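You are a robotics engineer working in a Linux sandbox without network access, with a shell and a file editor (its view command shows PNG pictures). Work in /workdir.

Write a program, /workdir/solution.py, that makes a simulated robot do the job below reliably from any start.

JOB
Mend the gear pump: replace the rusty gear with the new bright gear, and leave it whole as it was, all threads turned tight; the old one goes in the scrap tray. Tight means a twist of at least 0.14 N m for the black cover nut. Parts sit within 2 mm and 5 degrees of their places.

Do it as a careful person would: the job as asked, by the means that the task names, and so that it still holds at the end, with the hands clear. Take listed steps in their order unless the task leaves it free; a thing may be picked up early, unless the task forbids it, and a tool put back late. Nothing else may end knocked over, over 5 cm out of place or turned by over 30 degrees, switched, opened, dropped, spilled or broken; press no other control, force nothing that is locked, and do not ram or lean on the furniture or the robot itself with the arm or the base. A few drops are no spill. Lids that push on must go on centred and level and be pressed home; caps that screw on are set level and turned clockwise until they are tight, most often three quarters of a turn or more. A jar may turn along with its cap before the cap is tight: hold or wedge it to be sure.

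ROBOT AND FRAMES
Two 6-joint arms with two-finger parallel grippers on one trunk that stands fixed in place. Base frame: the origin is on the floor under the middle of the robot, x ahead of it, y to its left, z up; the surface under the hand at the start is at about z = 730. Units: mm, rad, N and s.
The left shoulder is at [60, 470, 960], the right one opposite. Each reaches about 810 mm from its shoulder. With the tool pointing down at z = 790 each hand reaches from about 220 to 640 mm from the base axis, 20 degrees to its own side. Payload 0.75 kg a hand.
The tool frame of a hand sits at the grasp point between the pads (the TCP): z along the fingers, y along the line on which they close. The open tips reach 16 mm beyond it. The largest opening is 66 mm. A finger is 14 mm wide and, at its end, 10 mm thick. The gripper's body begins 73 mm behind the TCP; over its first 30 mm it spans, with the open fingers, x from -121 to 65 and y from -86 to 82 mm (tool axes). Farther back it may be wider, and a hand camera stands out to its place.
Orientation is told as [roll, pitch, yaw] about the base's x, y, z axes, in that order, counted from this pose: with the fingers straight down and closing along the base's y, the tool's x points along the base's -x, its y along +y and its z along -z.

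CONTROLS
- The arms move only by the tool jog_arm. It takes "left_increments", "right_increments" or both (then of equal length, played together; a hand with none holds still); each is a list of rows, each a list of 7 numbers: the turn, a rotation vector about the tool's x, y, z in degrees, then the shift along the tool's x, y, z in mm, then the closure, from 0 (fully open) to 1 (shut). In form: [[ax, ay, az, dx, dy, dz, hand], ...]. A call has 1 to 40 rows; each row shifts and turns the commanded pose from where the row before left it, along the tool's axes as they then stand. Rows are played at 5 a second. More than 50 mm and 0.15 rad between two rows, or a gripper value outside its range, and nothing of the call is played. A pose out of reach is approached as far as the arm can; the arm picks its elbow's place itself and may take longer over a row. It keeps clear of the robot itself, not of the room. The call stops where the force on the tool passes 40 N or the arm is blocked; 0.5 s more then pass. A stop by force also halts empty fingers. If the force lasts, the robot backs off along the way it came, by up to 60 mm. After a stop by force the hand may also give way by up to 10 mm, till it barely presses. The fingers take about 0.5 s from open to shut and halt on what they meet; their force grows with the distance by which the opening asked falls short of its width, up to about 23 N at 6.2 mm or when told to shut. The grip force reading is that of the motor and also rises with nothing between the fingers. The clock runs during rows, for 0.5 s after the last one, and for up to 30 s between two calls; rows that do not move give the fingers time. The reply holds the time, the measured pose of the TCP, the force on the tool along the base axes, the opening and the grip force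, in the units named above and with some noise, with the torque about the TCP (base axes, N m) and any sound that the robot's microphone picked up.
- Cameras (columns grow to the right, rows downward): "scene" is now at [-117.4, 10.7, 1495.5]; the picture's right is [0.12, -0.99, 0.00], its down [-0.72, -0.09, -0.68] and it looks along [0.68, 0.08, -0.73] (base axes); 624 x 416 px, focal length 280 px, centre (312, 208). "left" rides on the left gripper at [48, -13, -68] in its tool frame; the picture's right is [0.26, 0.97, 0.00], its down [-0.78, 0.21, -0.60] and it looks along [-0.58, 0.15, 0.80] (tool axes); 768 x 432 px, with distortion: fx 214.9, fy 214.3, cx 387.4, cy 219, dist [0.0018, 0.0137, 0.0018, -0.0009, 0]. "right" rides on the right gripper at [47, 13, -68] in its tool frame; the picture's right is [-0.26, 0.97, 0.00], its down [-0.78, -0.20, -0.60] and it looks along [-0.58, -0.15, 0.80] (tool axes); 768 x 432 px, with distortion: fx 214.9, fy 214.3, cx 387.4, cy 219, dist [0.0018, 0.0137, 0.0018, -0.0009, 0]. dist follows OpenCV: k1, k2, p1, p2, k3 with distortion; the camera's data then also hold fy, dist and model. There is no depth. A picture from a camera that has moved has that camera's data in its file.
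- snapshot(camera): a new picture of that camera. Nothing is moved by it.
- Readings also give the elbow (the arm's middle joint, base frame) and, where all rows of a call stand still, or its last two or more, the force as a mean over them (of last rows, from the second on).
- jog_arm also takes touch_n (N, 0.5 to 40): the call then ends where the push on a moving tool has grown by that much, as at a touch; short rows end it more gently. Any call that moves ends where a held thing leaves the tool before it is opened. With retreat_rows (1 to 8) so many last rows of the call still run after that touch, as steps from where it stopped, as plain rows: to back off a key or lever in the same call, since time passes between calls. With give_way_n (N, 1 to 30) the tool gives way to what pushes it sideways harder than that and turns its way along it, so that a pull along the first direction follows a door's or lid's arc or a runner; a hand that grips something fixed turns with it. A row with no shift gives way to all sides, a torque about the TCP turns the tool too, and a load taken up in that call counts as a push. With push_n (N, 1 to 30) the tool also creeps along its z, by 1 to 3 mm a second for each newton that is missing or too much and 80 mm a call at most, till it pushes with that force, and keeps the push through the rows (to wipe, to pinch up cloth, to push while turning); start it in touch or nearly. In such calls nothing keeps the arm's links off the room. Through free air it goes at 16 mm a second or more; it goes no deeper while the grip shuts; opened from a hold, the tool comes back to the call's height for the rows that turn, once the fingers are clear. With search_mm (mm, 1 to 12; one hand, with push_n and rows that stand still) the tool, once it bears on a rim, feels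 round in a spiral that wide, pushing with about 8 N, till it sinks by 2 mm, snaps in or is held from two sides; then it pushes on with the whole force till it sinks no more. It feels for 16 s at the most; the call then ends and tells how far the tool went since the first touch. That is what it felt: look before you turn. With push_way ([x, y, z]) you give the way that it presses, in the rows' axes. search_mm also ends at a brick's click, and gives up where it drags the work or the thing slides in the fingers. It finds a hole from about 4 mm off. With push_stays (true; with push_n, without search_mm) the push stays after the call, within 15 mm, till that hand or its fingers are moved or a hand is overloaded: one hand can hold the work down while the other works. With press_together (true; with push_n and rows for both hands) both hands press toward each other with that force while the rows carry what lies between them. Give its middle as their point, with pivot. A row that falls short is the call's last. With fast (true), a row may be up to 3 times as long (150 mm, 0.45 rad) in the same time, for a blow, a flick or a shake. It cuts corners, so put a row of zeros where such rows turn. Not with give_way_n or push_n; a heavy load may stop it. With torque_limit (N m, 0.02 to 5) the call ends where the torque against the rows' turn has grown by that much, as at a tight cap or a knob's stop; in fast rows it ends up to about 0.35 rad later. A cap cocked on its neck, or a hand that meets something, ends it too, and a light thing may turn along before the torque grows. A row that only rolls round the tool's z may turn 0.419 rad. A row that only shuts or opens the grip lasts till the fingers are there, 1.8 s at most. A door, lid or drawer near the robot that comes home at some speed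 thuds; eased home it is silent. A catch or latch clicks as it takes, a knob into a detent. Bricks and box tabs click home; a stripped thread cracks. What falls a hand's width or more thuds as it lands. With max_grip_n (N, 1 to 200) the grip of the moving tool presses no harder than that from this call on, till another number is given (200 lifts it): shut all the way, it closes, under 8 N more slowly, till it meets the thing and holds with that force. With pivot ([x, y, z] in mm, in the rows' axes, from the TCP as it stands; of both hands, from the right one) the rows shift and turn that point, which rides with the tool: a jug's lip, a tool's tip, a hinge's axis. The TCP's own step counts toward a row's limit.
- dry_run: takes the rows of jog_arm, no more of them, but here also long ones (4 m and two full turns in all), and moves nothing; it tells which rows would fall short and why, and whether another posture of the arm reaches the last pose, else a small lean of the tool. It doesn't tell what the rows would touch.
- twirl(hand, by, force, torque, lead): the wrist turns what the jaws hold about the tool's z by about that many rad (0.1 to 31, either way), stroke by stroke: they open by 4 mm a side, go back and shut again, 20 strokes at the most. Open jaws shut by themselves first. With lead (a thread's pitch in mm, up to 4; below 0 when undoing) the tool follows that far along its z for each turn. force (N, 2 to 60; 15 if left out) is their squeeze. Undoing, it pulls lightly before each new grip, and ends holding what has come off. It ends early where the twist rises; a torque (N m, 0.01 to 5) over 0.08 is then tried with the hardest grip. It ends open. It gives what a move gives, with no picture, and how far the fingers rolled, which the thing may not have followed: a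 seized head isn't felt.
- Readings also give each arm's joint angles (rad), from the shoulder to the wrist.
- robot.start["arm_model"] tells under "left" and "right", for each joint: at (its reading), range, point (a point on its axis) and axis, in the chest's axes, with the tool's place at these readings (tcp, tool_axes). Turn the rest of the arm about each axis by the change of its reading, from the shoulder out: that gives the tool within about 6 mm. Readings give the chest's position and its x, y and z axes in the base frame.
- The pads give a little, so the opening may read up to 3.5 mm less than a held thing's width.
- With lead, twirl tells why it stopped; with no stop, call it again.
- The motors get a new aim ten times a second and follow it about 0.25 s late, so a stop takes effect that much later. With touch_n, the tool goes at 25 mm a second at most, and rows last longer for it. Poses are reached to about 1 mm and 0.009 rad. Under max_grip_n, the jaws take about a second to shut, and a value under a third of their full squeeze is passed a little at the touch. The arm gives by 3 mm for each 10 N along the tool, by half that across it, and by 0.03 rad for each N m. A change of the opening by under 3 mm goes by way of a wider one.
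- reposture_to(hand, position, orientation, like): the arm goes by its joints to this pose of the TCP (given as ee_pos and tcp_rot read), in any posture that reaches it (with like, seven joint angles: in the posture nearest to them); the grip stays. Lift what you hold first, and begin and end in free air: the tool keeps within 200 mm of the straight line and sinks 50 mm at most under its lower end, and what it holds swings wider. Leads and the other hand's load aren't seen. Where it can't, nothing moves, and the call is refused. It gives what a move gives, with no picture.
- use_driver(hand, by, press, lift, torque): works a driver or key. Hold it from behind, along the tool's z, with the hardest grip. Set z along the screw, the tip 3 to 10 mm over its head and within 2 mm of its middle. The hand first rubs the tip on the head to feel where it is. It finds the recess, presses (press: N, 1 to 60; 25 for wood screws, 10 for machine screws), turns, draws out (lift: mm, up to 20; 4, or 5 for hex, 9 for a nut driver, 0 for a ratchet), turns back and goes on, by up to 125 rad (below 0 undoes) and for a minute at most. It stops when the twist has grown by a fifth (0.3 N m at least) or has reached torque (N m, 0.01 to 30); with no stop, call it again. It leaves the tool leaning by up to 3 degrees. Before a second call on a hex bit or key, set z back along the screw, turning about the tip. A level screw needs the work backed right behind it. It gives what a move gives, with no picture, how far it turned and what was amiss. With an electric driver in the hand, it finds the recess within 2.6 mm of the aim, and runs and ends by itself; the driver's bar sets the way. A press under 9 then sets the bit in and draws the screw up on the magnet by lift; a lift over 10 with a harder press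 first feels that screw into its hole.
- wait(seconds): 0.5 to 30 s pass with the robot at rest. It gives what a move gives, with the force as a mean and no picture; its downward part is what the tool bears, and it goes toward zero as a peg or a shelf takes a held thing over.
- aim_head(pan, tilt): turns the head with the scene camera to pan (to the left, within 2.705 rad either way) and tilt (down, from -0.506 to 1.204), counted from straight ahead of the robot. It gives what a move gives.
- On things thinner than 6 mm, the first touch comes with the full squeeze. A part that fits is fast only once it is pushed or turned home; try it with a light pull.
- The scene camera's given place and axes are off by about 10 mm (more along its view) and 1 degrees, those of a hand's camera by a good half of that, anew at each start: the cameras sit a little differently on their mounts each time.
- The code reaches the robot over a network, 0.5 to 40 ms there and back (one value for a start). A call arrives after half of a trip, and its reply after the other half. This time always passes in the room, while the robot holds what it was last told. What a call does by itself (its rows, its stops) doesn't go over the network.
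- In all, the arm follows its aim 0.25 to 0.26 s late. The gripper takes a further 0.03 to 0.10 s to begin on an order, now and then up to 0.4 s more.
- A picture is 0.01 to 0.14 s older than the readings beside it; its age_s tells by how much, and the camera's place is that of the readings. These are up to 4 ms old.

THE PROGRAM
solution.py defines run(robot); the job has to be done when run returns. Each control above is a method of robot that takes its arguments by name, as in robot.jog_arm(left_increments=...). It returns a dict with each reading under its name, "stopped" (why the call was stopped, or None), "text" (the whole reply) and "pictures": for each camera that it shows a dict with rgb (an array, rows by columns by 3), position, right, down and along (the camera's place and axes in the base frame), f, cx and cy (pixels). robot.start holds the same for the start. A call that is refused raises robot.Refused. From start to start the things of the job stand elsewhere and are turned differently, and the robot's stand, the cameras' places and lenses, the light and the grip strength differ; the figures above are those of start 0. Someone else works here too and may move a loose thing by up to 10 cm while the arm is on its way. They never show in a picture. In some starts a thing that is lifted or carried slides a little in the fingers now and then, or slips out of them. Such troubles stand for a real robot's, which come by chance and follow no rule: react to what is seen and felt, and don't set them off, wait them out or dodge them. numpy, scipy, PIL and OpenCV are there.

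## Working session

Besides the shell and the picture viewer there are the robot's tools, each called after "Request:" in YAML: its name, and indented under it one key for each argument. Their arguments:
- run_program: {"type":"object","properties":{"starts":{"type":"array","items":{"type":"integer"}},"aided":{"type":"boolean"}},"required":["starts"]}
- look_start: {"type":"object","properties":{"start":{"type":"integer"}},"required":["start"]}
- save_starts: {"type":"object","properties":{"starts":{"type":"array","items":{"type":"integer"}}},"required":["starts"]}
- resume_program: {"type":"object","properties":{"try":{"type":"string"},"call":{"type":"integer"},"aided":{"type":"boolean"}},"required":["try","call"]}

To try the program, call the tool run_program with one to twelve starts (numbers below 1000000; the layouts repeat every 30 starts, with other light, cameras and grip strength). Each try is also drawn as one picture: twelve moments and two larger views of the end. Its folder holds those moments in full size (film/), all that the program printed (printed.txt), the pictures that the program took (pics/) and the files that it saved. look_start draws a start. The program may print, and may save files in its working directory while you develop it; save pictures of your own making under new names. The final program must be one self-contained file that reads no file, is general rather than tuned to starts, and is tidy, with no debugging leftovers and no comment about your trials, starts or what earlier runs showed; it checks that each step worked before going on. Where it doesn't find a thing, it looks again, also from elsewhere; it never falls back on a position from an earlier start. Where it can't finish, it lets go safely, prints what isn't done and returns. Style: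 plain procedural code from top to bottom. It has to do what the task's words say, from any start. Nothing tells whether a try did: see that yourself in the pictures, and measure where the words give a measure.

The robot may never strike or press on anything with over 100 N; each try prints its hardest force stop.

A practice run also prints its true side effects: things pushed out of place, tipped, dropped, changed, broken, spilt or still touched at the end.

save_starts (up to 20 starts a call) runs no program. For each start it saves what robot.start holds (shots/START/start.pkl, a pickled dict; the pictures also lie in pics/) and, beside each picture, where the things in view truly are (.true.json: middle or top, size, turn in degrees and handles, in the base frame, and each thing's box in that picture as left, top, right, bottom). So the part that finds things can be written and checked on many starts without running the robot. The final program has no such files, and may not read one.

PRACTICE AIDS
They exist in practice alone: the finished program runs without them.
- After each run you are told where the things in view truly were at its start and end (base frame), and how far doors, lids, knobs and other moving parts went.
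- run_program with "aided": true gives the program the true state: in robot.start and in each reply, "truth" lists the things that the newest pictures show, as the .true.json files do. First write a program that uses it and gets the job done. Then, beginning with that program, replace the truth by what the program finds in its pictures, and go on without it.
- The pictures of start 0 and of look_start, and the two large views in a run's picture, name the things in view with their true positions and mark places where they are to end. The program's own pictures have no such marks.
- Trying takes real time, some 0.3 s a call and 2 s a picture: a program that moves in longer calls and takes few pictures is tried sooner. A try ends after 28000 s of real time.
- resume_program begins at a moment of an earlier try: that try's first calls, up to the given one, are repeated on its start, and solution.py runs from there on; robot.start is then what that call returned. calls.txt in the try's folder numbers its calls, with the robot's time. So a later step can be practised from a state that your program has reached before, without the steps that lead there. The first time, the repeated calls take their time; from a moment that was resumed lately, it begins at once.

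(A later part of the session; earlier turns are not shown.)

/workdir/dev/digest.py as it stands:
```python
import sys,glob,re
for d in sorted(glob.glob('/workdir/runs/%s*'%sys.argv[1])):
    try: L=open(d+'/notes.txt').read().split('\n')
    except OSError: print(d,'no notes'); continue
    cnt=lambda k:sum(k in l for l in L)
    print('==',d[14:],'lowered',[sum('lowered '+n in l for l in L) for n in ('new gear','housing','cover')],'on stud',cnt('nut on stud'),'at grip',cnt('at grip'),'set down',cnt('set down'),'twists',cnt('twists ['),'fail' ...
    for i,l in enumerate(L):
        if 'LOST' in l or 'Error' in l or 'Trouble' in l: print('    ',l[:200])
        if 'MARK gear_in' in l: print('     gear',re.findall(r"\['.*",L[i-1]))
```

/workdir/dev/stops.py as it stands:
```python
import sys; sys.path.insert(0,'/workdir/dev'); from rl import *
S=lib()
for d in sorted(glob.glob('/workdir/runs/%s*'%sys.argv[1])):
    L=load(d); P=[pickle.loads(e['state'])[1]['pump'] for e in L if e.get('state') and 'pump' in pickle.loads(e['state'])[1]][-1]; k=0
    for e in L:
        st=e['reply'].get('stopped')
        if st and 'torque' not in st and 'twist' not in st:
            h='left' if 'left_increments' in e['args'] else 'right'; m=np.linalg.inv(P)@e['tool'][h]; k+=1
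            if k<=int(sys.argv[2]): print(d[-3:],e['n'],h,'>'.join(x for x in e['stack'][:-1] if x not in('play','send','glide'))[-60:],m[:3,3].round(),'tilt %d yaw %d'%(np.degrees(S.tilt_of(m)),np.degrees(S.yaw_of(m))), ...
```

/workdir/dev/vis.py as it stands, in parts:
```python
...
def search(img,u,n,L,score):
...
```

Request:
run_program:
  starts: [302,304,305,306,307,309]
  aided: true

```text
start 302: the program ran to its end; ended at 1466 s after 975 calls; force stops 0; side effects: none; picture: runs/039_start302/film.png
truly, at the start (base frame, mm): bright gear middle [444.0, -80.0, 764.0], turned -92.0 degrees; blue gear housing middle [425.0, 71.0, 792.0], turned -90.0 degrees; gold pump cover middle [425.0, 71.0, 814.0], turned -90.0 degrees; black cover nut middle [425.0, 116.0, 827.0], turned -90.0 degrees; black cover nut middle [407.0, 27.0, 827.0], turned -90.0 degrees; scrap tray top [309.0, -153.0, 734.0], turned -101.0 degrees; scrap tray middle [309.0, -153.0, 744.0], turned -101.0 degrees; gear carton middle [444.0, -80.0, 740.0], turned -92.0 degrees; forged piston middle [315.0, -341.0, 791.0], turned -90.0 degrees; yellow nut driver middle [495.0, 230.0, 804.0], turned -90.0 degrees; gear pump leaflet middle [660.0, -3.0, 863.0], turned -87.0 degrees; red pin button middle [315.0, -447.0, 747.0], turned 90.0 degrees
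truly, at the end (base frame, mm): blue gear housing middle [425.0, 70.0, 792.0], turned -90.0 degrees; gold pump cover middle [425.0, 70.0, 814.0], turned -90.0 degrees; black cover nut middle [425.0, 116.0, 827.0], turned 122.0 degrees; black cover nut middle [407.0, 27.0, 827.0], turned 132.0 degrees; black cover nut middle [442.0, 27.0, 827.0], turned 133.0 degrees; rusty gear middle [307.0, -153.0, 748.0], turned -127.0 degrees; scrap tray top [309.0, -153.0, 734.0], turned -101.0 degrees; forged piston middle [315.0, -341.0, 791.0], turned -90.0 degrees; black guide plate middle [293.0, 478.0, 764.0], turned -90.0 degrees; red pin button middle [315.0, -447.0, 747.0], turned 90.0 degrees; steel wrist pin middle [315.0, -495.0, 769.0], turned 90.0 degrees; rocker stud middle [285.0, 538.0, 761.0], turned 90.0 degrees; rocker stud middle [285.0, 574.0, 761.0], turned 90.0 degrees; scrap tray middle [309.0, -153.0, 744.0], turned -101.0 degrees; silver spring retainer middle [285.0, 615.0, 758.0], turned 90.0 degrees; yellow nut driver middle [495.0, 230.0, 804.0], turned -90.0 degrees
The first nut stands 0.21 N m, as read at the wrist.
The second nut stands 0.23 N m, as read at the wrist.
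The third nut stands 0.20 N m, as read at the wrist.
The pump is mended.
calls 975 cpu 88

start 304: the program ran to its end; ended at 1420 s after 946 calls; force stops 0; side effects: none; picture: runs/039_start304/film.png
truly, at the start (base frame, mm): bright gear middle [417.0, -73.0, 764.0], turned -78.0 degrees; blue gear housing middle [475.0, 121.0, 792.0], turned -90.0 degrees; gold pump cover middle [475.0, 121.0, 814.0], turned -90.0 degrees; black cover nut middle [475.0, 166.0, 827.0], turned -90.0 degrees; black cover nut middle [457.0, 77.0, 827.0], turned -90.0 degrees; scrap tray top [575.0, -168.0, 734.0], turned -12.0 degrees; yellow nut driver middle [545.0, 280.0, 804.0], turned -90.0 degrees; gear carton middle [417.0, -73.0, 740.0], turned -78.0 degrees; forged piston middle [365.0, -291.0, 791.0], turned -90.0 degrees; black guide plate middle [343.0, 528.0, 764.0], turned -90.0 degrees; scrap tray middle [575.0, -168.0, 744.0], turned -12.0 degrees; red pin button middle [365.0, -397.0, 747.0], turned 90.0 degrees
truly, at the end (base frame, mm): blue gear housing middle [475.0, 120.0, 792.0], turned -90.0 degrees; gold pump cover middle [475.0, 120.0, 814.0], turned -90.0 degrees; black cover nut middle [475.0, 166.0, 827.0], turned 129.0 degrees; black cover nut middle [457.0, 77.0, 827.0], turned 140.0 degrees; black cover nut middle [492.0, 77.0, 827.0], turned 67.0 degrees; rusty gear middle [578.0, -166.0, 748.0], turned -97.0 degrees; scrap tray top [576.0, -168.0, 734.0], turned -12.0 degrees; forged piston middle [365.0, -291.0, 791.0], turned -90.0 degrees; steel wrist pin middle [365.0, -445.0, 769.0], turned 90.0 degrees; red pin button middle [365.0, -397.0, 747.0], turned 90.0 degrees; black guide plate middle [343.0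, 528.0, 764.0], turned -90.0 degrees; rocker stud middle [335.0, 588.0, 761.0], turned 90.0 degrees; rocker stud middle [335.0, 624.0, 761.0], turned 90.0 degrees; yellow nut driver middle [545.0, 280.0, 804.0], turned -90.0 degrees; silver spring retainer middle [335.0, 665.0, 758.0], turned 90.0 degrees; gear carton middle [417.0, -73.0, 740.0], turned -78.0 degrees
The first nut stands 0.26 N m, as read at the wrist.
The second nut stands 0.26 N m, as read at the wrist.
The third nut stands 0.26 N m, as read at the wrist.
The pump is mended.
calls 946 cpu 108

start 305: the program ran to its end; ended at 1374 s after 913 calls; force stops 0; side effects: none; picture: runs/039_start305/film.png
truly, at the start (base frame, mm): bright gear middle [441.0, -162.0, 764.0], turned -68.0 degrees; blue gear housing middle [425.0, 70.0, 792.0], turned -90.0 degrees; gold pump cover middle [425.0, 70.0, 814.0], turned -90.0 degrees; black cover nut middle [425.0, 116.0, 827.0], turned -90.0 degrees; black cover nut middle [407.0, 27.0, 827.0], turned -90.0 degrees; black cover nut middle [442.0, 27.0, 827.0], turned -90.0 degrees; scrap tray top [266.0, -137.0, 734.0], turned -71.0 degrees; yellow nut driver middle [495.0, 230.0, 804.0], turned -90.0 degrees; scrap tray middle [266.0, -137.0, 744.0], turned -71.0 degrees; gear carton middle [441.0, -162.0, 740.0], turned -68.0 degrees; forged piston middle [315.0, -341.0, 791.0], turned -90.0 degrees; gear pump leaflet middle [678.0, -27.0, 863.0], turned -84.0 degrees; black guide plate middle [293.0, 478.0, 764.0], turned -90.0 degrees; red pin button middle [315.0, -447.0, 747.0], turned 90.0 degrees; rocker stud middle [285.0, 538.0, 761.0], turned 90.0 degrees; steel wrist pin middle [315.0, -495.0, 769.0], turned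 90.0 degrees
truly, at the end (base frame, mm): blue gear housing middle [425.0, 70.0, 792.0], turned -90.0 degrees; gold pump cover middle [425.0, 70.0, 814.0], turned -90.0 degrees; black cover nut middle [425.0, 116.0, 827.0], turned 114.0 degrees; black cover nut middle [407.0, 27.0, 827.0], turned 128.0 degrees; black cover nut middle [442.0, 27.0, 827.0], turned 127.0 degrees; rusty gear middle [266.0, -133.0, 748.0], turned 13.0 degrees; scrap tray top [266.0, -134.0, 734.0], turned -71.0 degrees; forged piston middle [315.0, -341.0, 791.0], turned -90.0 degrees; black guide plate middle [293.0, 478.0, 764.0], turned -90.0 degrees; red pin button middle [315.0, -447.0, 747.0], turned 90.0 degrees; steel wrist pin middle [315.0, -495.0, 769.0], turned 90.0 degrees; rocker stud middle [285.0, 538.0, 761.0], turned 90.0 degrees; rocker stud middle [285.0, 574.0, 761.0], turned 90.0 degrees; scrap tray middle [266.0, -134.0, 744.0], turned -71.0 degrees; yellow nut driver middle [495.0, 230.0, 804.0], turned -90.0 degrees; silver spring retainer middle [285.0, 615.0, 758.0], turned 90.0 degrees
The first nut stands 0.32 N m, as read at the wrist.
The second nut stands 0.28 N m, as read at the wrist.
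The third nut stands 0.29 N m, as read at the wrist.
The pump is mended.
calls 913 cpu 105

start 306: the program ran to its end; ended at 1420 s after 918 calls; force stops 0; side effects: none; picture: runs/039_start306/film.png
truly, at the start (base frame, mm): bright gear middle [475.0, -93.0, 764.0], turned -56.0 degrees; blue gear housing middle [425.0, 70.0, 792.0], turned -90.0 degrees; gold pump cover middle [425.0, 70.0, 814.0], turned -90.0 degrees; black cover nut middle [425.0, 116.0, 827.0], turned -90.0 degrees; black cover nut middle [407.0, 27.0, 827.0], turned -90.0 degrees; black cover nut middle [442.0, 27.0, 827.0], turned -90.0 degrees; scrap tray top [273.0, -126.0, 734.0], turned -94.0 degrees; yellow nut driver middle [495.0, 230.0, 804.0], turned -90.0 degrees; scrap tray middle [273.0, -126.0, 744.0], turned -94.0 degrees; gear carton middle [475.0, -93.0, 740.0], turned -56.0 degrees; forged piston middle [315.0, -341.0, 791.0], turned -90.0 degrees; gear pump leaflet middle [666.0, 48.0, 863.0], turned -91.0 degrees; black guide plate middle [293.0, 478.0, 764.0], turned -90.0 degrees; red pin button middle [315.0, -447.0, 747.0], turned 90.0 degrees; rocker stud middle [285.0, 538.0, 761.0], turned 90.0 degrees; steel wrist pin middle [315.0, -495.0, 769.0], turned 90.0 degrees
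truly, at the end (base frame, mm): blue gear housing middle [425.0, 70.0, 792.0], turned -90.0 degrees; gold pump cover middle [425.0, 70.0, 814.0], turned -90.0 degrees; black cover nut middle [425.0, 116.0, 827.0], turned 137.0 degrees; black cover nut middle [408.0, 27.0, 827.0], turned 134.0 degrees; black cover nut middle [442.0, 27.0, 827.0], turned 133.0 degrees; rusty gear middle [273.0, -124.0, 748.0], turned 17.0 degrees; scrap tray top [273.0, -123.0, 734.0], turned -94.0 degrees; forged piston middle [315.0, -341.0, 791.0], turned -90.0 degrees; black guide plate middle [293.0, 478.0, 764.0], turned -90.0 degrees; red pin button middle [315.0, -447.0, 747.0], turned 90.0 degrees; steel wrist pin middle [315.0, -495.0, 769.0], turned 90.0 degrees; rocker stud middle [285.0, 538.0, 761.0], turned 90.0 degrees; rocker stud middle [285.0, 574.0, 761.0], turned 90.0 degrees; silver spring retainer middle [285.0, 615.0, 758.0], turned 90.0 degrees; scrap tray middle [273.0, -123.0, 744.0], turned -94.0 degrees; yellow nut driver middle [495.0, 230.0, 804.0], turned -90.0 degrees
The first nut stands 0.24 N m, as read at the wrist.
The second nut stands 0.26 N m, as read at the wrist.
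The third nut stands 0.23 N m, as read at the wrist.
The pump is mended.
calls 918 cpu 145

start 307: the program ran to its end; ended at 1843 s after 1029 calls; force stops 2, the hardest at 47 N; side effects: none; picture: runs/039_start307/film.png
truly, at the start (base frame, mm): bright gear middle [521.0, -64.0, 764.0], turned -84.0 degrees; blue gear housing middle [425.0, 70.0, 792.0], turned -90.0 degrees; gold pump cover middle [425.0, 70.0, 814.0], turned -90.0 degrees; black cover nut middle [425.0, 116.0, 827.0], turned -90.0 degrees; black cover nut middle [407.0, 27.0, 827.0], turned -90.0 degrees; black cover nut middle [442.0, 27.0, 827.0], turned -90.0 degrees; scrap tray top [326.0, -78.0, 734.0], turned -105.0 degrees; yellow nut driver middle [495.0, 230.0, 804.0], turned -90.0 degrees; scrap tray middle [326.0, -78.0, 744.0], turned -105.0 degrees; forged piston middle [315.0, -341.0, 791.0], turned -90.0 degrees; gear carton middle [521.0, -64.0, 740.0], turned -84.0 degrees; black guide plate middle [293.0, 478.0, 764.0], turned -90.0 degrees; gear pump leaflet middle [707.0, 32.0, 863.0], turned -85.0 degrees; rocker stud middle [285.0, 538.0, 761.0], turned 90.0 degrees
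truly, at the end (base frame, mm): blue gear housing middle [425.0, 70.0, 792.0], turned -90.0 degrees; gold pump cover middle [425.0, 70.0, 814.0], turned -90.0 degrees; black cover nut middle [425.0, 116.0, 827.0], turned 131.0 degrees; black cover nut middle [408.0, 27.0, 827.0], turned 112.0 degrees; black cover nut middle [442.0, 27.0, 827.0], turned 37.0 degrees; rusty gear middle [329.0, -82.0, 748.0], turned 6.0 degrees; scrap tray top [326.0, -78.0, 734.0], turned -105.0 degrees; forged piston middle [315.0, -341.0, 791.0], turned -90.0 degrees; black guide plate middle [293.0, 478.0, 764.0], turned -90.0 degrees; red pin button middle [315.0, -447.0, 747.0], turned 90.0 degrees; steel wrist pin middle [315.0, -495.0, 769.0], turned 90.0 degrees; rocker stud middle [285.0, 538.0, 761.0], turned 90.0 degrees; rocker stud middle [285.0, 574.0, 761.0], turned 90.0 degrees; yellow nut driver middle [495.0, 230.0, 804.0], turned -89.0 degrees; silver spring retainer middle [285.0, 615.0, 758.0], turned 90.0 degrees; scrap tray middle [326.0, -78.0, 744.0], turned -105.0 degrees
The first nut stands 0.30 N m, as read at the wrist.
The second nut stands 0.27 N m, as read at the wrist.
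The third nut stands 0.28 N m, as read at the wrist.
The pump is mended.
calls 1029 cpu 385

start 309: the program ran to its end; ended at 1383 s after 893 calls; force stops 0; side effects: none; picture: runs/039_start309/film.png
truly, at the start (base frame, mm): bright gear middle [500.0, -128.0, 764.0], turned -77.0 degrees; blue gear housing middle [475.0, 71.0, 792.0], turned -90.0 degrees; gold pump cover middle [475.0, 71.0, 814.0], turned -90.0 degrees; black cover nut middle [457.0, 27.0, 827.0], turned -90.0 degrees; black cover nut middle [492.0, 27.0, 827.0], turned -90.0 degrees; scrap tray top [312.0, -56.0, 734.0], turned -96.0 degrees; yellow nut driver middle [545.0, 230.0, 804.0], turned -90.0 degrees; scrap tray middle [312.0, -56.0, 744.0], turned -96.0 degrees; forged piston middle [365.0, -341.0, 791.0], turned -90.0 degrees; gear carton middle [500.0, -128.0, 740.0], turned -77.0 degrees; black guide plate middle [343.0, 478.0, 764.0], turned -90.0 degrees; red pin button middle [365.0, -447.0, 747.0], turned 90.0 degrees; rocker stud middle [335.0, 538.0, 761.0], turned 90.0 degrees
truly, at the end (base frame, mm): blue gear housing middle [475.0, 70.0, 792.0], turned -90.0 degrees; gold pump cover middle [476.0, 70.0, 814.0], turned -90.0 degrees; black cover nut middle [475.0, 116.0, 827.0], turned 136.0 degrees; black cover nut middle [457.0, 27.0, 827.0], turned 118.0 degrees; black cover nut middle [492.0, 27.0, 827.0], turned -31.0 degrees; rusty gear middle [313.0, -56.0, 748.0], turned -8.0 degrees; scrap tray top [312.0, -56.0, 734.0], turned -96.0 degrees; forged piston middle [365.0, -341.0, 791.0], turned -90.0 degrees; black guide plate middle [343.0, 478.0, 764.0], turned -90.0 degrees; red pin button middle [365.0, -447.0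, 747.0], turned 90.0 degrees; steel wrist pin middle [365.0, -495.0, 769.0], turned 90.0 degrees; rocker stud middle [335.0, 538.0, 761.0], turned 90.0 degrees; rocker stud middle [335.0, 574.0, 761.0], turned 90.0 degrees; silver spring retainer middle [335.0, 615.0, 758.0], turned 90.0 degrees; yellow nut driver middle [545.0, 230.0, 804.0], turned -90.0 degrees; scrap tray middle [312.0, -56.0, 744.0], turned -96.0 degrees
The first nut stands 0.26 N m, as read at the wrist.
The second nut stands 0.26 N m, as read at the wrist.
The third nut stands 0.26 N m, as read at the wrist.
The pump is mended.
calls 893 cpu 95
```

```bash
cd /workdir; python dev/digest.py 039; python dev/stops.py 039_start307 4; grep twists runs/039_start302/notes.txt | cut -c1-160; python - <<'EOF'
import glob,re,numpy as np
for d in sorted(glob.glob('runs/03[269]*')):
    L=open(d+'/notes.txt').read().split('\n'); free=[];best=[]
    for i,l in enumerate(L):
        if 'run down' in l and 'twists' not in L[i-1]: free.append(float(l.split()[-1]))
        m=re.search(r'twists \[([^\]]*)\]',l)
        if m: a=np.array(m.group(1).split(),float); best.append(np.convolve(a,(.5,.5)).max())
    if free: print(d[5:],'free %.3f sd %.3f'%(np.mean(free),np.std(free)),np.round(best,2))
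EOF
```

```text
== 039_start302 lowered [1, 1, 2] on stud 3 at grip 11 set down 8 twists 6 fail 0 regrip 1 blind 1 noload 0
     gear ["['[0, 15, 15] y-90 t0', '[0, -17, 15] y108 t0']"]
== 039_start304 lowered [1, 2, 1] on stud 3 at grip 11 set down 8 twists 6 fail 0 regrip 5 blind 0 noload 0
     gear ["['[0, 15, 15] y-90 t0', '[0, -17, 15] y-180 t0']"]
== 039_start305 lowered [1, 1, 1] on stud 3 at grip 10 set down 7 twists 6 fail 0 regrip 2 blind 0 noload 0
     gear ["['[0, 16, 15] y-90 t0', '[0, -16, 15] y-145 t0']"]
== 039_start306 lowered [1, 1, 1] on stud 3 at grip 10 set down 8 twists 6 fail 0 regrip 1 blind 0 noload 0
     gear ["['[0, 16, 15] y-90 t0', '[0, -16, 15] y-180 t0']"]
== 039_start307 lowered [1, 1, 1] on stud 3 at grip 10 set down 7 twists 6 fail 0 regrip 13 blind 25 noload 3
         raise Trouble('the way of the %s hand is blocked' % h)
     <run_path>.Trouble: the way of the left hand is blocked
     gear ["['[0, 16, 15] y-90 t0', '[0, -16, 15] y-1 t0']"]
== 039_start309 lowered [1, 1, 1] on stud 3 at grip 10 set down 7 twists 6 fail 0 regrip 4 blind 1 noload 0
     gear ["['[0, 15, 15] y-90 t0', '[0, -17, 15] y143 t0']"]
307 65 left pick_up>close_in>arrives>travel [112. 153. 116.] tilt 48 yaw -87 [-2.8, 0.4, -0.8] stopped in row 28 (left hand): the force
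307 66 left pick_up>close_in>arrives>travel [115. 152. 116.] tilt 48 yaw -87 [-1.0, 2.9, 5.1] stopped in row 15 (left hand): the force
764: twists [0.   0.14 0.17 0.21 0.25 0.19 0.24 0.18] 12.25 13.4 [-0.4  46.09 63.78  0.34 -0.05 21.76]
774: twists [0.   0.21 0.22 0.17 0.21 0.14 0.15] 12.25 13.6 [-0.07 45.48 63.69 -0.13  0.13 80.23]
853: twists [0.   0.08 0.15 0.23 0.23 0.21 0.18 0.17 0.19 0.17] 12.2 13.8 [-18.46 -44.04  62.06  -0.11  -0.01  29.49]
864: twists [0.   0.12 0.21 0.2  0.23 0.22 0.2  0.14] 12.2 13.4 [-17.93 -44.4   63.79  -0.29   0.22  90.87]
955: twists [0.   0.04 0.09 0.23 0.17 0.22 0.23 0.22 0.19 0.16] 12.2 13.5 [ 17.28 -43.42  63.3    0.07   0.09  30.46]
964: twists [0.   0.22 0.18 0.17 0.17 0.17 0.15] 12.2 13.3 [ 17.88 -43.47  65.66  -0.15  -0.04  91.07]
032_start214 free 0.027 sd 0.027 [0.28 0.33 0.26 0.3  0.28 0.29]
032_start215 free 0.007 sd 0.022 [0.29 0.29 0.26 0.29 0.3  0.29]
032_start216 free 0.006 sd 0.024 [0.27 0.28 0.3  0.3  0.28 0.26]
032_start217 free 0.019 sd 0.025 [0.26 0.26 0.29 0.3  0.26 0.3 ]
036_start241 free 0.028 sd 0.033 [0.26 0.28 0.3  0.31 0.26 0.26]
036_start257 free 0.016 sd 0.022 [0.26 0.3  0.26 0.31 0.29 0.3 ]
036_start260 free 0.021 sd 0.028 [0.26 0.23 0.24 0.24 0.24 0.23]
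036_start269 free 0.020 sd 0.022 [0.28 0.22 0.26 0.24 0.24 0.2 ]
036_start273 free 0.029 sd 0.024 [0.26 0.29 0.28 0.26 0.29 0.26]
039_start302 free 0.024 sd 0.019 [0.23 0.22 0.23 0.22 0.22 0.2 ]
039_start304 free 0.016 sd 0.021 [0.26 0.3  0.26 0.27 0.26 0.3 ]
039_start305 free 0.022 sd 0.023 [0.32 0.34 0.28 0.29 0.29 0.3 ]
039_start306 free 0.011 sd 0.020 [0.26 0.24 0.26 0.26 0.24 0.22]
039_start307 free 0.029 sd 0.021 [0.3  0.3  0.26 0.28 0.28 0.28]
039_start309 free 0.020 sd 0.026 [0.27 0.26 0.26 0.26 0.26 0.28]
```

```bash
cd /workdir && ls runs | tail -12 && wc -l src/*.py && sed -n 1,80p runs/039_start307/notes.txt
```

```text
036_start269
036_start273
037_start251
038_start274
038_start281
038_start290
039_start302
039_start304
039_start305
039_start306
039_start307
039_start309
  367 src/a_base.py
  672 src/b_see.py
  244 src/c_task.py
  412 src/d_handle.py
  414 src/e_job.py
 2109 total
10: fingers left 0.79 [ 44.58 -10.29 -66.07]
12: pump view left 0.96
12:    seen [-0.   -0.01 -0.01 -0.01  0.   -0.  ] [ 1.1  -0.27  0.32 -1.68  1.59 -0.45] [414.77  68.86 777.24   0.     0.    -0.  ]
14: pump view left 0.98
14:    seen [ 0.03 -0.16 -0.39 -0.02  0.   -0.07] [ 1.1  -0.75  1.22 -1.64  1.17 -0.37] [413.36  70.32 776.74   0.     0.    -0.  ]
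16: pump view left 0.94
16:    seen [-0.04 -0.02  0.34  0.    0.01 -0.01] [ 1.08 -0.64  1.08 -1.65  1.17 -0.51] [413.79  69.91 776.76   0.     0.    -0.  ]
18: pump view left 0.99
18:    seen [ 0.02  0.08 -0.24  0.    0.11 -0.1 ] [ 1.08 -0.61  1.01 -1.7   1.19 -0.5 ] [414.08  69.87 776.73   0.     0.    -0.01]
20: pump view left 0.87
20:    seen [-0.8  -0.27  0.36 -0.04  0.19  0.08] [ 1.08 -0.41  0.74 -1.74  1.27 -0.56] [414.79  69.11 776.57   0.     0.    -0.01]
22: pump view left 0.82
22:    seen [-0.27 -0.01  0.5  -0.07 -0.02 -0.14] [ 1.05 -0.5   0.97 -1.75  1.16 -0.7 ] [414.27  69.81 776.38   0.     0.    -0.01]
24: pump view left 0.92
24:    seen [-0.11 -0.11  0.43 -0.03  0.07  0.08] [ 1.06 -0.37  0.82 -1.79  1.19 -0.66] [414.63  69.43 776.12   0.     0.    -0.01]
26: pump view left 0.84
26:    seen [ 0.24  0.02  0.61 -0.06  0.    0.03] [ 1.09 -0.27  0.71 -1.79  1.2  -0.48] [414.8   69.   775.91   0.     0.    -0.  ]
35: fingers right 0.94 [ 50.26  14.17 -58.15]
37: pump view right 0.96
37:    seen [-0.01 -0.   -0.   -0.    0.01 -0.  ] [ 1.14 -0.1  -0.09 -1.34 -0.84 -1.45] [420.2   73.87 775.95   0.     0.     0.01]
39: pump view right 0.92
39:    seen [ 0.06  0.08  0.52  0.07 -0.   -0.01] [ 1.17  0.26 -0.67 -1.39 -0.46 -1.43] [420.3   73.97 775.93   0.     0.     0.01]
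41: pump view right 0.92
41:    seen [ 0.34  0.07  0.45  0.01 -0.14 -0.28] [ 1.12  0.65 -1.41 -1.31  0.07 -1.6 ] [420.49  74.11 775.94   0.     0.     0.01]
43: pump view right 0.9
43:    seen [-0.21 -0.26 -0.47 -0.17  0.07  0.  ] [ 1.12  0.38 -0.94 -1.29 -0.17 -1.57] [420.23  73.88 775.99   0.     0.     0.01]
45: pump view right 0.69
45:    seen [ 0.1   0.03 -0.13 -0.12  0.12 -0.14] [ 1.13  0.47 -1.11 -1.33 -0.13 -1.64] [420.6   74.21 775.99   0.     0.     0.01]
47: pump view right 0.96
47:    seen [ 1.11  0.02 -0.11 -0.01 -0.05 -0.01] [ 1.11  0.5  -1.17 -1.3  -0.13 -1.72] [420.81  74.31 775.79   0.     0.     0.01]
52: tall [(array([ 77.92, 158.26]), (22, 22)), (array([ -19.31, -473.81]), array([130.5, 100.5])), (array([-107.81, -530.81]), array([21. , 31.5])), (array([ 120.19, -146.81]), array([18. , 19.5])), (array([-119.81,  441.19]), array([30. , 64.5])), (array([ 46.69, 471.19]), array([91.5, 34.5]))]
54: sight new gear [] ['[96, -134, -13] y-84 t0']
56: sight new gear [] ['[96, -134, -13] y-84 t0']
58: sight new gear [] ['[96, -134, -13] y-84 t0']
60: sight new gear [] ['[96, -134, -13] y-84 t0']
62: sight new gear [] ['[96, -134, -13] y-84 t0']
64: sight new gear [] ['[96, -134, -13] y-84 t0']
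64: lying new gear [(1.66, array([100.72, 155.74, -29.23]))] ['[96, -134, -13] y-84 t0']
66: no way avel
    raise Trouble('the way of the %s hand is blocked' % h)
<run_path>.Trouble: the way of the left hand is blocked

66: MARK ready
68: pump view left 0.85
68:    seen [-0.55  0.41 -0.66  0.04  0.15 -0.01] [ 0.23 -0.25  0.7  -1.79  1.19 -0.43] [420.81  74.31 775.79   0.     0.     0.01]
83: turned 300.0 12.1 [ -0.07  46.48  65.15   0.26  -0.22 119.05]
88: turned 600.0 12.2 [  0.38  45.25  67.66  -0.23   0.1  119.52]
92: turned 900.0 12.0 [ -0.17  45.16  68.76  -0.01  -0.15 119.73]
99: turned 1200.0 12.1 [  0.15  46.38  68.21   0.2    0.12 119.56]
106: turned 1500.0 12.1 [ -0.25  45.88  69.76   0.17  -0.   118.88]
113: turned 1800.0 12.0 [  0.75  45.79  71.6   -0.     0.17 118.36]
126: regrip [0.57 0.12 3.22]
131: turned 2100.0 11.8 [  0.46  45.18  69.76  -0.16   0.08 120.32]
141: turned 2400.0 12.3 [  1.05  43.68  73.26  -0.4    0.02 120.27]
149: load first nut 0.95 [-0.6   0.99 -0.18] [-0.26  0.11 19.44]
151: load first nut 0.95 [ 0.07 -0.12 -0.15] [-0.46  0.13 19.53]
164: load first nut 0.95 [-0.18  0.16  0.07] [-0.33  0.14 19.31]
164: set down first nut [-1.13  0.96 -2.32] 0.25 [-127.79  250.21  -30.29   -0.8    -0.8    -0.75]
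169: pump view left 0.8
169:    seen [-0.27  0.01  0.33 -0.01 -0.06 -0.01] [ 0.23 -0.25  0.7  -1.79  1.19 -0.43] [420.81  74.31 775.79   0.     0.     0.01]
184: turned 293.81 12.2 [-17.38 -43.4   65.13   0.15   0.06 113.36]
191: turned 593.81 12.0 [-17.63 -42.44  63.51   0.61  -0.23 112.47]
196: turned 893.81 12.3 [-17.75 -43.79  66.51  -0.05  -0.08 112.23]
203: turned 1193.81 12.2 [-16.37 -44.07  69.62  -0.41   0.11 111.67]
209: regrip [ 0.92 -0.55  2.7 ]
212: turned 1493.81 12.2 [-17.13 -44.36  68.5   -0.2    0.31 111.03]
219: turned 1793.81 12.3 [-17.45 -43.3   67.18   0.33   0.   110.49]
229: turned 2093.81 12.1 [-17.57 -44.03  67.92  -0.18  -0.04 110.74]
238: turned 2393.81 11.9 [-17.14 -43.43  70.73  -0.07   0.27 110.98]
241: load second nut 0.9 [-0.89 -0.48 -0.07] [-0.63  0.2  20.04]
243: load second nut 0.9 [-0.18 -0.13 -0.39] [-0.91  0.13 20.27]
253: load second nut 0.9 [-0.05  0.09 -0.04] [-0.82  0.1  20.21]
253: set down second nut [ 1.97 -0.4  -2.05] 0.75 [-88.88 248.7  -29.06  -1.55  -0.1   -0.73]
258: pump view left 0.9
258:    seen [-0.28 -0.34  1.02  0.1  -0.11  0.01] [ 0.23 -0.25  0.7  -1.79  1.19 -0.43] [420.81  74.31 775.79   0.     0.     0.01]
272: turned 296.91 11.9 [ 18.53 -44.55  63.8   -0.1   -0.27 115.86]
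277: turned 596.91 12.3 [ 17.14 -43.51  65.18   0.2   -0.22 115.98]
281: turned 896.91 12.2 [ 17.73 -43.6   64.85  -0.1   -0.27 116.26]
287: regrip [-2.06  0.02 -3.77]
292: turned 1196.39 11.9 [ 17.28 -43.68  65.86   0.4   -0.29 116.1 ]
```

```bash
cd /workdir && cat src/a_base.py
```

```text
"""Swap the rusty gear of the gear pump for the bright one."""
import cv2
import numpy as np
from numpy.linalg import inv, norm
from scipy.ndimage import gaussian_filter1d
from scipy.spatial.transform import Rotation as Rot

JOINTS = [0, 1, 3, 4, 5, 6]
OPENING = 66.0
SHAKE = np.array([0.4, 2.5, 2.0, 0.2, 0.3, 0.2])    # what it costs to turn each joint back
DOWN = np.diag([-1.0, 1.0, -1.0])

LINK = {}
WORLD = {}
HAND = {'left': {}, 'right': {}}


class Trouble(Exception):
    pass


# ---------------------------------------------------------------- geometry

def frame(place=(0, 0, 0), axes=np.eye(3)):
    m = np.eye(4)
    m[:3, :3], m[:3, 3] = axes, place
    return m


def turn(vector):
    return cv2.Rodrigues(np.asarray(vector, float))[0]


def flat(x, y, z=0.0, yaw=0.0):
    return frame((x, y, z), turn((0, 0, yaw)))


def nudge(six):
    return frame(six[:3], turn(six[3:]))


def six_of(m):
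    return np.r_[m[:3, 3], Rot.from_matrix(m[:3, :3]).as_rotvec()]


def put(m, points):
    return np.asarray(points, float) @ m[:3, :3].T + m[:3, 3]


def yaw_of(m):
    return np.arctan2(-m[0, 1], m[1, 1])


def tilt_of(m):
    return np.arccos(min(abs(m[2, 2]), 1))


def wrap(angle, period=2 * np.pi):
    return (angle + period / 2) % period - period / 2


def gap(goal, now):
    """Shift and turn, in base axes, that take one pose to another."""
    return np.r_[goal[:3, 3] - now[:3, 3], Rot.from_matrix(goal[:3, :3] @ now[:3, :3].T).as_rotvec()]


def apart(a, b):
    return norm(gap(a, b) * (1, 1, 1, 50, 50, 50))


def shifted(m, by):
    return frame(by) @ m


def robust_fit(misses, guess, spread, rounds=5):
    """Parameters near zero, within about their spread, that make the misses small; far ones count less."""
    x = np.array(guess, float)
    for _ in range(rounds):
        miss = misses(x)
        slopes = np.array([misses(x + d) - miss for d in np.diag(spread * 1e-4)]).T * 1e4
        weight = 1 / (1 + miss ** 2 / 4)
        x -= spread * np.linalg.solve(slopes.T @ (slopes * weight[:, None]) + np.eye(len(x)),
                                      slopes.T @ (weight * miss) + x / spread)
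    return x


def raised(m, by):
    return shifted(m, (0, 0, by))


def at_height(m, z):
    return raised(m, z - m[2, 3])


def hand_pose(place, yaw):
    return frame(place, turn((0, 0, yaw)) @ DOWN)


def pitch(lean):
    """A lean of the hand towards its camera's side."""
    return frame(axes=turn((0, -lean, 0)))


# ---------------------------------------------------------------- arms

def call(name, **args):
    reply = getattr(LINK['robot'], name)(**args)
    note(reply)
    return reply


def note(reply):
    for h, hand in HAND.items():
        if h + '_joint angles' in reply:
            hand['q'] = np.array(reply[h + '_joint angles'])[JOINTS]
            hand['width'] = reply[h + '_grip_width']
            hand['squeeze'] = reply[h + '_grasp_force']
            hand['force'] = np.array(reply[h + '_ft_force'])
            hand['torque'] = np.array(reply[h + '_wrist_torque'])


def set_up(robot):
    LINK['robot'] = robot
    WORLD.clear()
    start = robot.start
    chest = frame(start['chest position'], np.array(start['chest axes']).T)
    note(start)
    for h, hand in HAND.items():
        model = start['arm_model'][h]
        axes = np.array(model['axis'])[JOINTS] @ chest[:3, :3].T
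        hand.update(at=np.array(model['at'])[JOINTS], range=np.array(model['range'])[JOINTS],
                    points=put(chest, np.array(model['point'])[JOINTS]), axes=axes / norm(axes, axis=1)[:, None],
                    rest=chest @ frame(model['tcp'], Rot.from_matrix(np.array(model['tool_axes']).T).as_matrix()),
                    offsets=np.zeros(6), fix=np.eye(4), way=np.zeros(6), stuck=0, closure=0.0, views=[], load=None)
        hand['aim'] = hand['q'].copy()


def forward(h, q, slopes=False):
    hand, m, axes, points = HAND[h], np.eye(4), [], []
    for axis, point, angle in zip(hand['axes'], hand['points'], q - hand['at']):
        axes.append(m[:3, :3] @ axis)
        points.append(put(m, point))
        r = turn(axis * angle)
        m = m @ frame(point - r @ point, r)
    m = m @ hand['rest']
    if slopes:
        return m, np.vstack([np.cross(axes, m[:3, 3] - np.array(points)).T, np.array(axes).T])
    return m


def tool(h):
    """Where the hand truly is."""
    hand = HAND[h]
    return hand['fix'] @ forward(h, hand['q'] + hand['offsets'])


def joints_for(h, pose, near):
    """Joint readings at which the hand is truly at this pose, or None. The wrist's roll may be past its stop."""
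    hand = HAND[h]
    goal, q = inv(hand['fix']) @ pose, near + hand['offsets']
    for _ in range(40):
        now, slopes = forward(h, q, True)
        step = np.linalg.lstsq(slopes, gap(goal, now), rcond=None)[0]
        q = q + step * min(1.0, 0.25 / (abs(step).max() + 1e-12))
        if abs(step).max() < 1e-5:
            q = q - hand['offsets']
            inside = (q > hand['range'][:, 0] + 0.03) & (q < hand['range'][:, 1] - 0.03)
            return q if inside[:5].all() else None
    return None


def outward(h, place):
    way = np.r_[place[:2] - HAND[h]['points'][0, :2], 0]
    return way / norm(way)


def reaches(h, pose, spare=8.0):
    return joints_for(h, shifted(pose, outward(h, pose[:3, 3]) * spare), HAND[h]['at']) is not None


def leaned(h, pose, angle, pivot=0.0):
    """The pose with the fingers tipped away from the shoulder, about a point so far ahead of them."""
    point = put(pose, (0, 0, pivot))
    spin = turn(np.cross(outward(h, point), (0, 0, 1)) * angle)
    return frame(point - spin @ point, spin) @ pose


def within_reach(h, pose, pivot=0.0, most=0.75):
    """The pose, leaned no more than the arm needs to get there, or None."""
    for angle in np.arange(0, most, 0.025):
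        if reaches(h, leaned(h, pose, angle, pivot)):
            return leaned(h, pose, angle, pivot)
    return None


def dead_band(h, q):
    """Middle and half width of the range by which a motor's aim can differ from its joint at rest."""
    out = norm(forward(h, q)[:2, 3] - HAND[h]['points'][0, :2])
    return np.array([0, -3.2e-5 * out, 0.002, 0, -0.003, 0]), np.array([0.003, 0.004 + 3.5e-5 * out, 0.008, 0.0015, 0.003, 0.003])


def rows_through(h, aims):
    """Rows that lead through joint aims, and the aim at the end of each. A step too long for one row is divided."""
    hand = HAND[h]
    rows, marks, waiting = [], [hand['aim']], list(aims)[::-1]
    while waiting:
        step = six_of(inv(forward(h, marks[-1])) @ forward(h, waiting[-1]))
        parts = int(max(norm(step[:3]) / 44, norm(step[3:]) / 0.135, abs(waiting[-1] - marks[-1]).max() / 0.5)) + 1
        if parts > 1:
            waiting += list(np.linspace(waiting[-1], marks[-1], parts + 1)[1:-1])
        else:
            rows.append([float(v) for v in (*np.degrees(step[3:]), *step[:3], hand['closure'])])
            marks.append(waiting.pop())
    return rows, marks[1:]


def send(h, rows, aim, **options):
    hand = HAND[h]
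    stopped = call('jog_arm', **{h + '_increments': rows}, **options)['stopped']
    if stopped:
        hand['aim'], hand['way'] = hand['q'].copy(), np.zeros(6)
    else:
        hand['aim'] = aim
    return stopped


def play(h, aims, width=None, rest=1, **options):
    """Send the motors through these joint aims. Gives the reason if the move was stopped."""
    hand = HAND[h]
    if width is not None:
        hand['closure'] = float(np.clip(1 - width / OPENING, 0, 1))
    rows, marks = rows_through(h, list(aims) + [aims[-1] if len(aims) else hand['aim']] * rest)
    for k in range(0, len(rows), 40):
        stopped = send(h, rows[k:k + 40], marks[k:k + 40][-1], **options)
        if stopped:
            return stopped
    return None


def recall_aim(h, sliding, trust):
    """A joint that slides freely sits at the edge of its dead band, which tells where its aim really is."""
    hand = HAND[h]
    middle, half = dead_band(h, hand['q'])
    hand['aim'] = hand['aim'] + trust * sliding * (hand['q'] + middle + hand['way'] * half - hand['aim'])


def plan(h, poses, step):
    now, path = tool(h), [HAND[h]['q']]
    for pose in poses:
        whole = gap(pose, now)
        parts = int(max(norm(whole[:3]) / step, norm(whole[3:]) / min(0.12, step * 0.006))) + 1
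        for k in range(1, parts + 1):
            between = frame(now[:3, 3] + whole[:3] * k / parts, turn(whole[3:] * k / parts) @ now[:3, :3])
            q = joints_for(h, between, path[-1])
            if q is None and k < parts and within_reach(h, between) is not None:
                q = joints_for(h, within_reach(h, between), path[-1])
            if q is None:
                raise Trouble('the %s hand cannot reach %s' % (h, pose[:3, 3].round()))
            path.append(q)
        unwind = np.clip(wrap(path[-1][5]), -3.0, 3.0) - path[-1][5] if abs(path[-1][5]) > 3.15 else 0.0
        for k in range(parts):
            path[k - parts] = path[k - parts] + np.r_[np.zeros(5), unwind * (k + 1) / parts]
            path[k - parts][5] = np.clip(path[k - parts][5], -3.0, 3.0)
        now = pose
    return path[1:]


def glide(h, *poses, step=30.0, free=True, **options):
    """Move in straight lines through true poses, leading each joint by its dead band."""
    hand = HAND[h]
    q, aim, way, run, aims = hand['q'], hand['aim'], hand['way'], np.zeros(6), []
    for goal in plan(h, poses, step):
        middle, half = dead_band(h, goal)
        moves = abs(goal - q) > 0.0012
        sign = np.where(moves, np.sign(goal - q), way)
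        run = np.where(sign == way, run, 0) + abs(goal - q) * moves
        way, q = sign, np.where(moves, goal, q)
        aim = np.where(moves, goal + middle + way * half, aim)
        aims.append(aim)
    hand['way'], hand['stuck'] = way, 0
    stopped = play(h, aims, rest=2, **options)
    if free and not stopped:
        recall_aim(h, run > 0.03, 0.7)
    return stopped


def trim(h, error, allowed):
    """One small step against an error. Turning a joint back shakes the whole hand, so it is done only where it pays."""
    hand = HAND[h]
    slopes = forward(h, hand['q'] + hand['offsets'], True)[1] / allowed[:, None]
    best = None
    for used in (np.arange(1, 64)[:, None] >> np.arange(6)) % 2 == 1:
        step = np.zeros(6)
        step[used] = np.linalg.lstsq(slopes[:, used], error / allowed, rcond=None)[0]
        cost = norm(slopes @ step - error / allowed) ** 2 + (used * (0.05 + SHAKE * (step * hand['way'] <= 0))).sum()
        if best is None or cost < best[0]:
            best = cost, used, step
    _, used, step = best
    way = np.where(used, np.sign(step), hand['way'])
    extra = np.where(way == hand['way'], 0.2 * hand['stuck'], 0.75 * abs(way - hand['way'])) * way * dead_band(h, hand['q'])[1]
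    before, hand['way'] = hand['q'], way
    stopped = play(h, [hand['aim'] + used * (0.85 * step + extra)])
    hand['stuck'] = used & (hand['q'] == before) & (abs(step) > 0.001)
    if not stopped:
        recall_aim(h, (hand['q'] - before) * way > 0.003, 0.3)
    return stopped


def settle(h, pose, across=0.5, along=3.0, tilt=0.015, tries=10):
    allowed = np.array([across, across, along, tilt, tilt, tilt])
    for _ in range(tries):
        error = gap(pose, tool(h))
        if abs(error / allowed).max() < 1:
            return True
        if trim(h, error, allowed):
            return False
    return abs(gap(pose, tool(h)) / allowed).max() < 1


def sink(h, pose, step=3.0, press=5.0, across=0.5, tilt=0.008, slant=np.zeros(2)):
    """Go down to a pose step by step, straight or at a slant. Tells whether something was met on the way."""
    hand, allowed = HAND[h], np.array([across, across, 1.0, tilt, tilt, tilt])
    free, stalls = hand['force'][2], 0
    for _ in range(int((tool(h)[2, 3] - pose[2, 3]) / step) + 14):
        before, error = tool(h)[2, 3], gap(pose, tool(h))
        if error[2] > -0.8:
            return False
        error[:3] += np.r_[slant, 1] * max(-error[2] - step, 0)
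        if trim(h, error, allowed):
            return True
        stalls = stalls + 1 if before - tool(h)[2, 3] < 0.3 * -error[2] else 0
        if hand['force'][2] > free + press and before - tool(h)[2, 3] < 0.8 * -error[2] or stalls > 5:
            return True
        if hand['force'][2] < free + 3 and not stalls:
            free = (free + hand['force'][2]) / 2
    return True


def slacken(h, pose=None, width=None, push=0.0):
    """Leave the joints slack where they are, or draw them gently towards a pose; push is in mm, downward."""
    hand = HAND[h]
    middle, half = dead_band(h, hand['q'])
    goal = None if pose is None else joints_for(h, pose, hand['q'])
    goal = hand['q'] if goal is None else np.r_[goal[:5], hand['q'][5]]
    draw = np.clip((goal - hand['q']) * (0.5, 3, 0.7, 0.3, 0.3, 0), -0.7 * half, 0.7 * half)
    draw[1] -= push / forward(h, hand['q'], True)[1][2, 1]
    hand['way'], hand['stuck'] = np.zeros(6), 0
    play(h, [hand['aim']] * 2 * (width is not None) + [goal + middle + draw], width=width, rest=0)


def jaws(h, width, rest=3, **options):
    play(h, [], width=width, rest=rest, **options)
    return HAND[h]['width']


def wrist_sense(h):
    return -np.sign(HAND[h]['axes'][5] @ HAND[h]['rest'][:3, 2])


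def roll(h, angle, pace=0.4, **options):
    """Turn the wrist alone, counter-clockwise as seen from above."""
    hand, count = HAND[h], int(abs(angle) / pace) + 1
    rows = [[0, 0, float(-np.degrees(angle) / count), 0, 0, 0, hand['closure']]] * count
    hand['way'] = np.r_[hand['way'][:5], np.sign(angle) * wrist_sense(h)]
    return send(h, rows, hand['aim'] + np.eye(6)[5] * angle * wrist_sense(h), **options)
```

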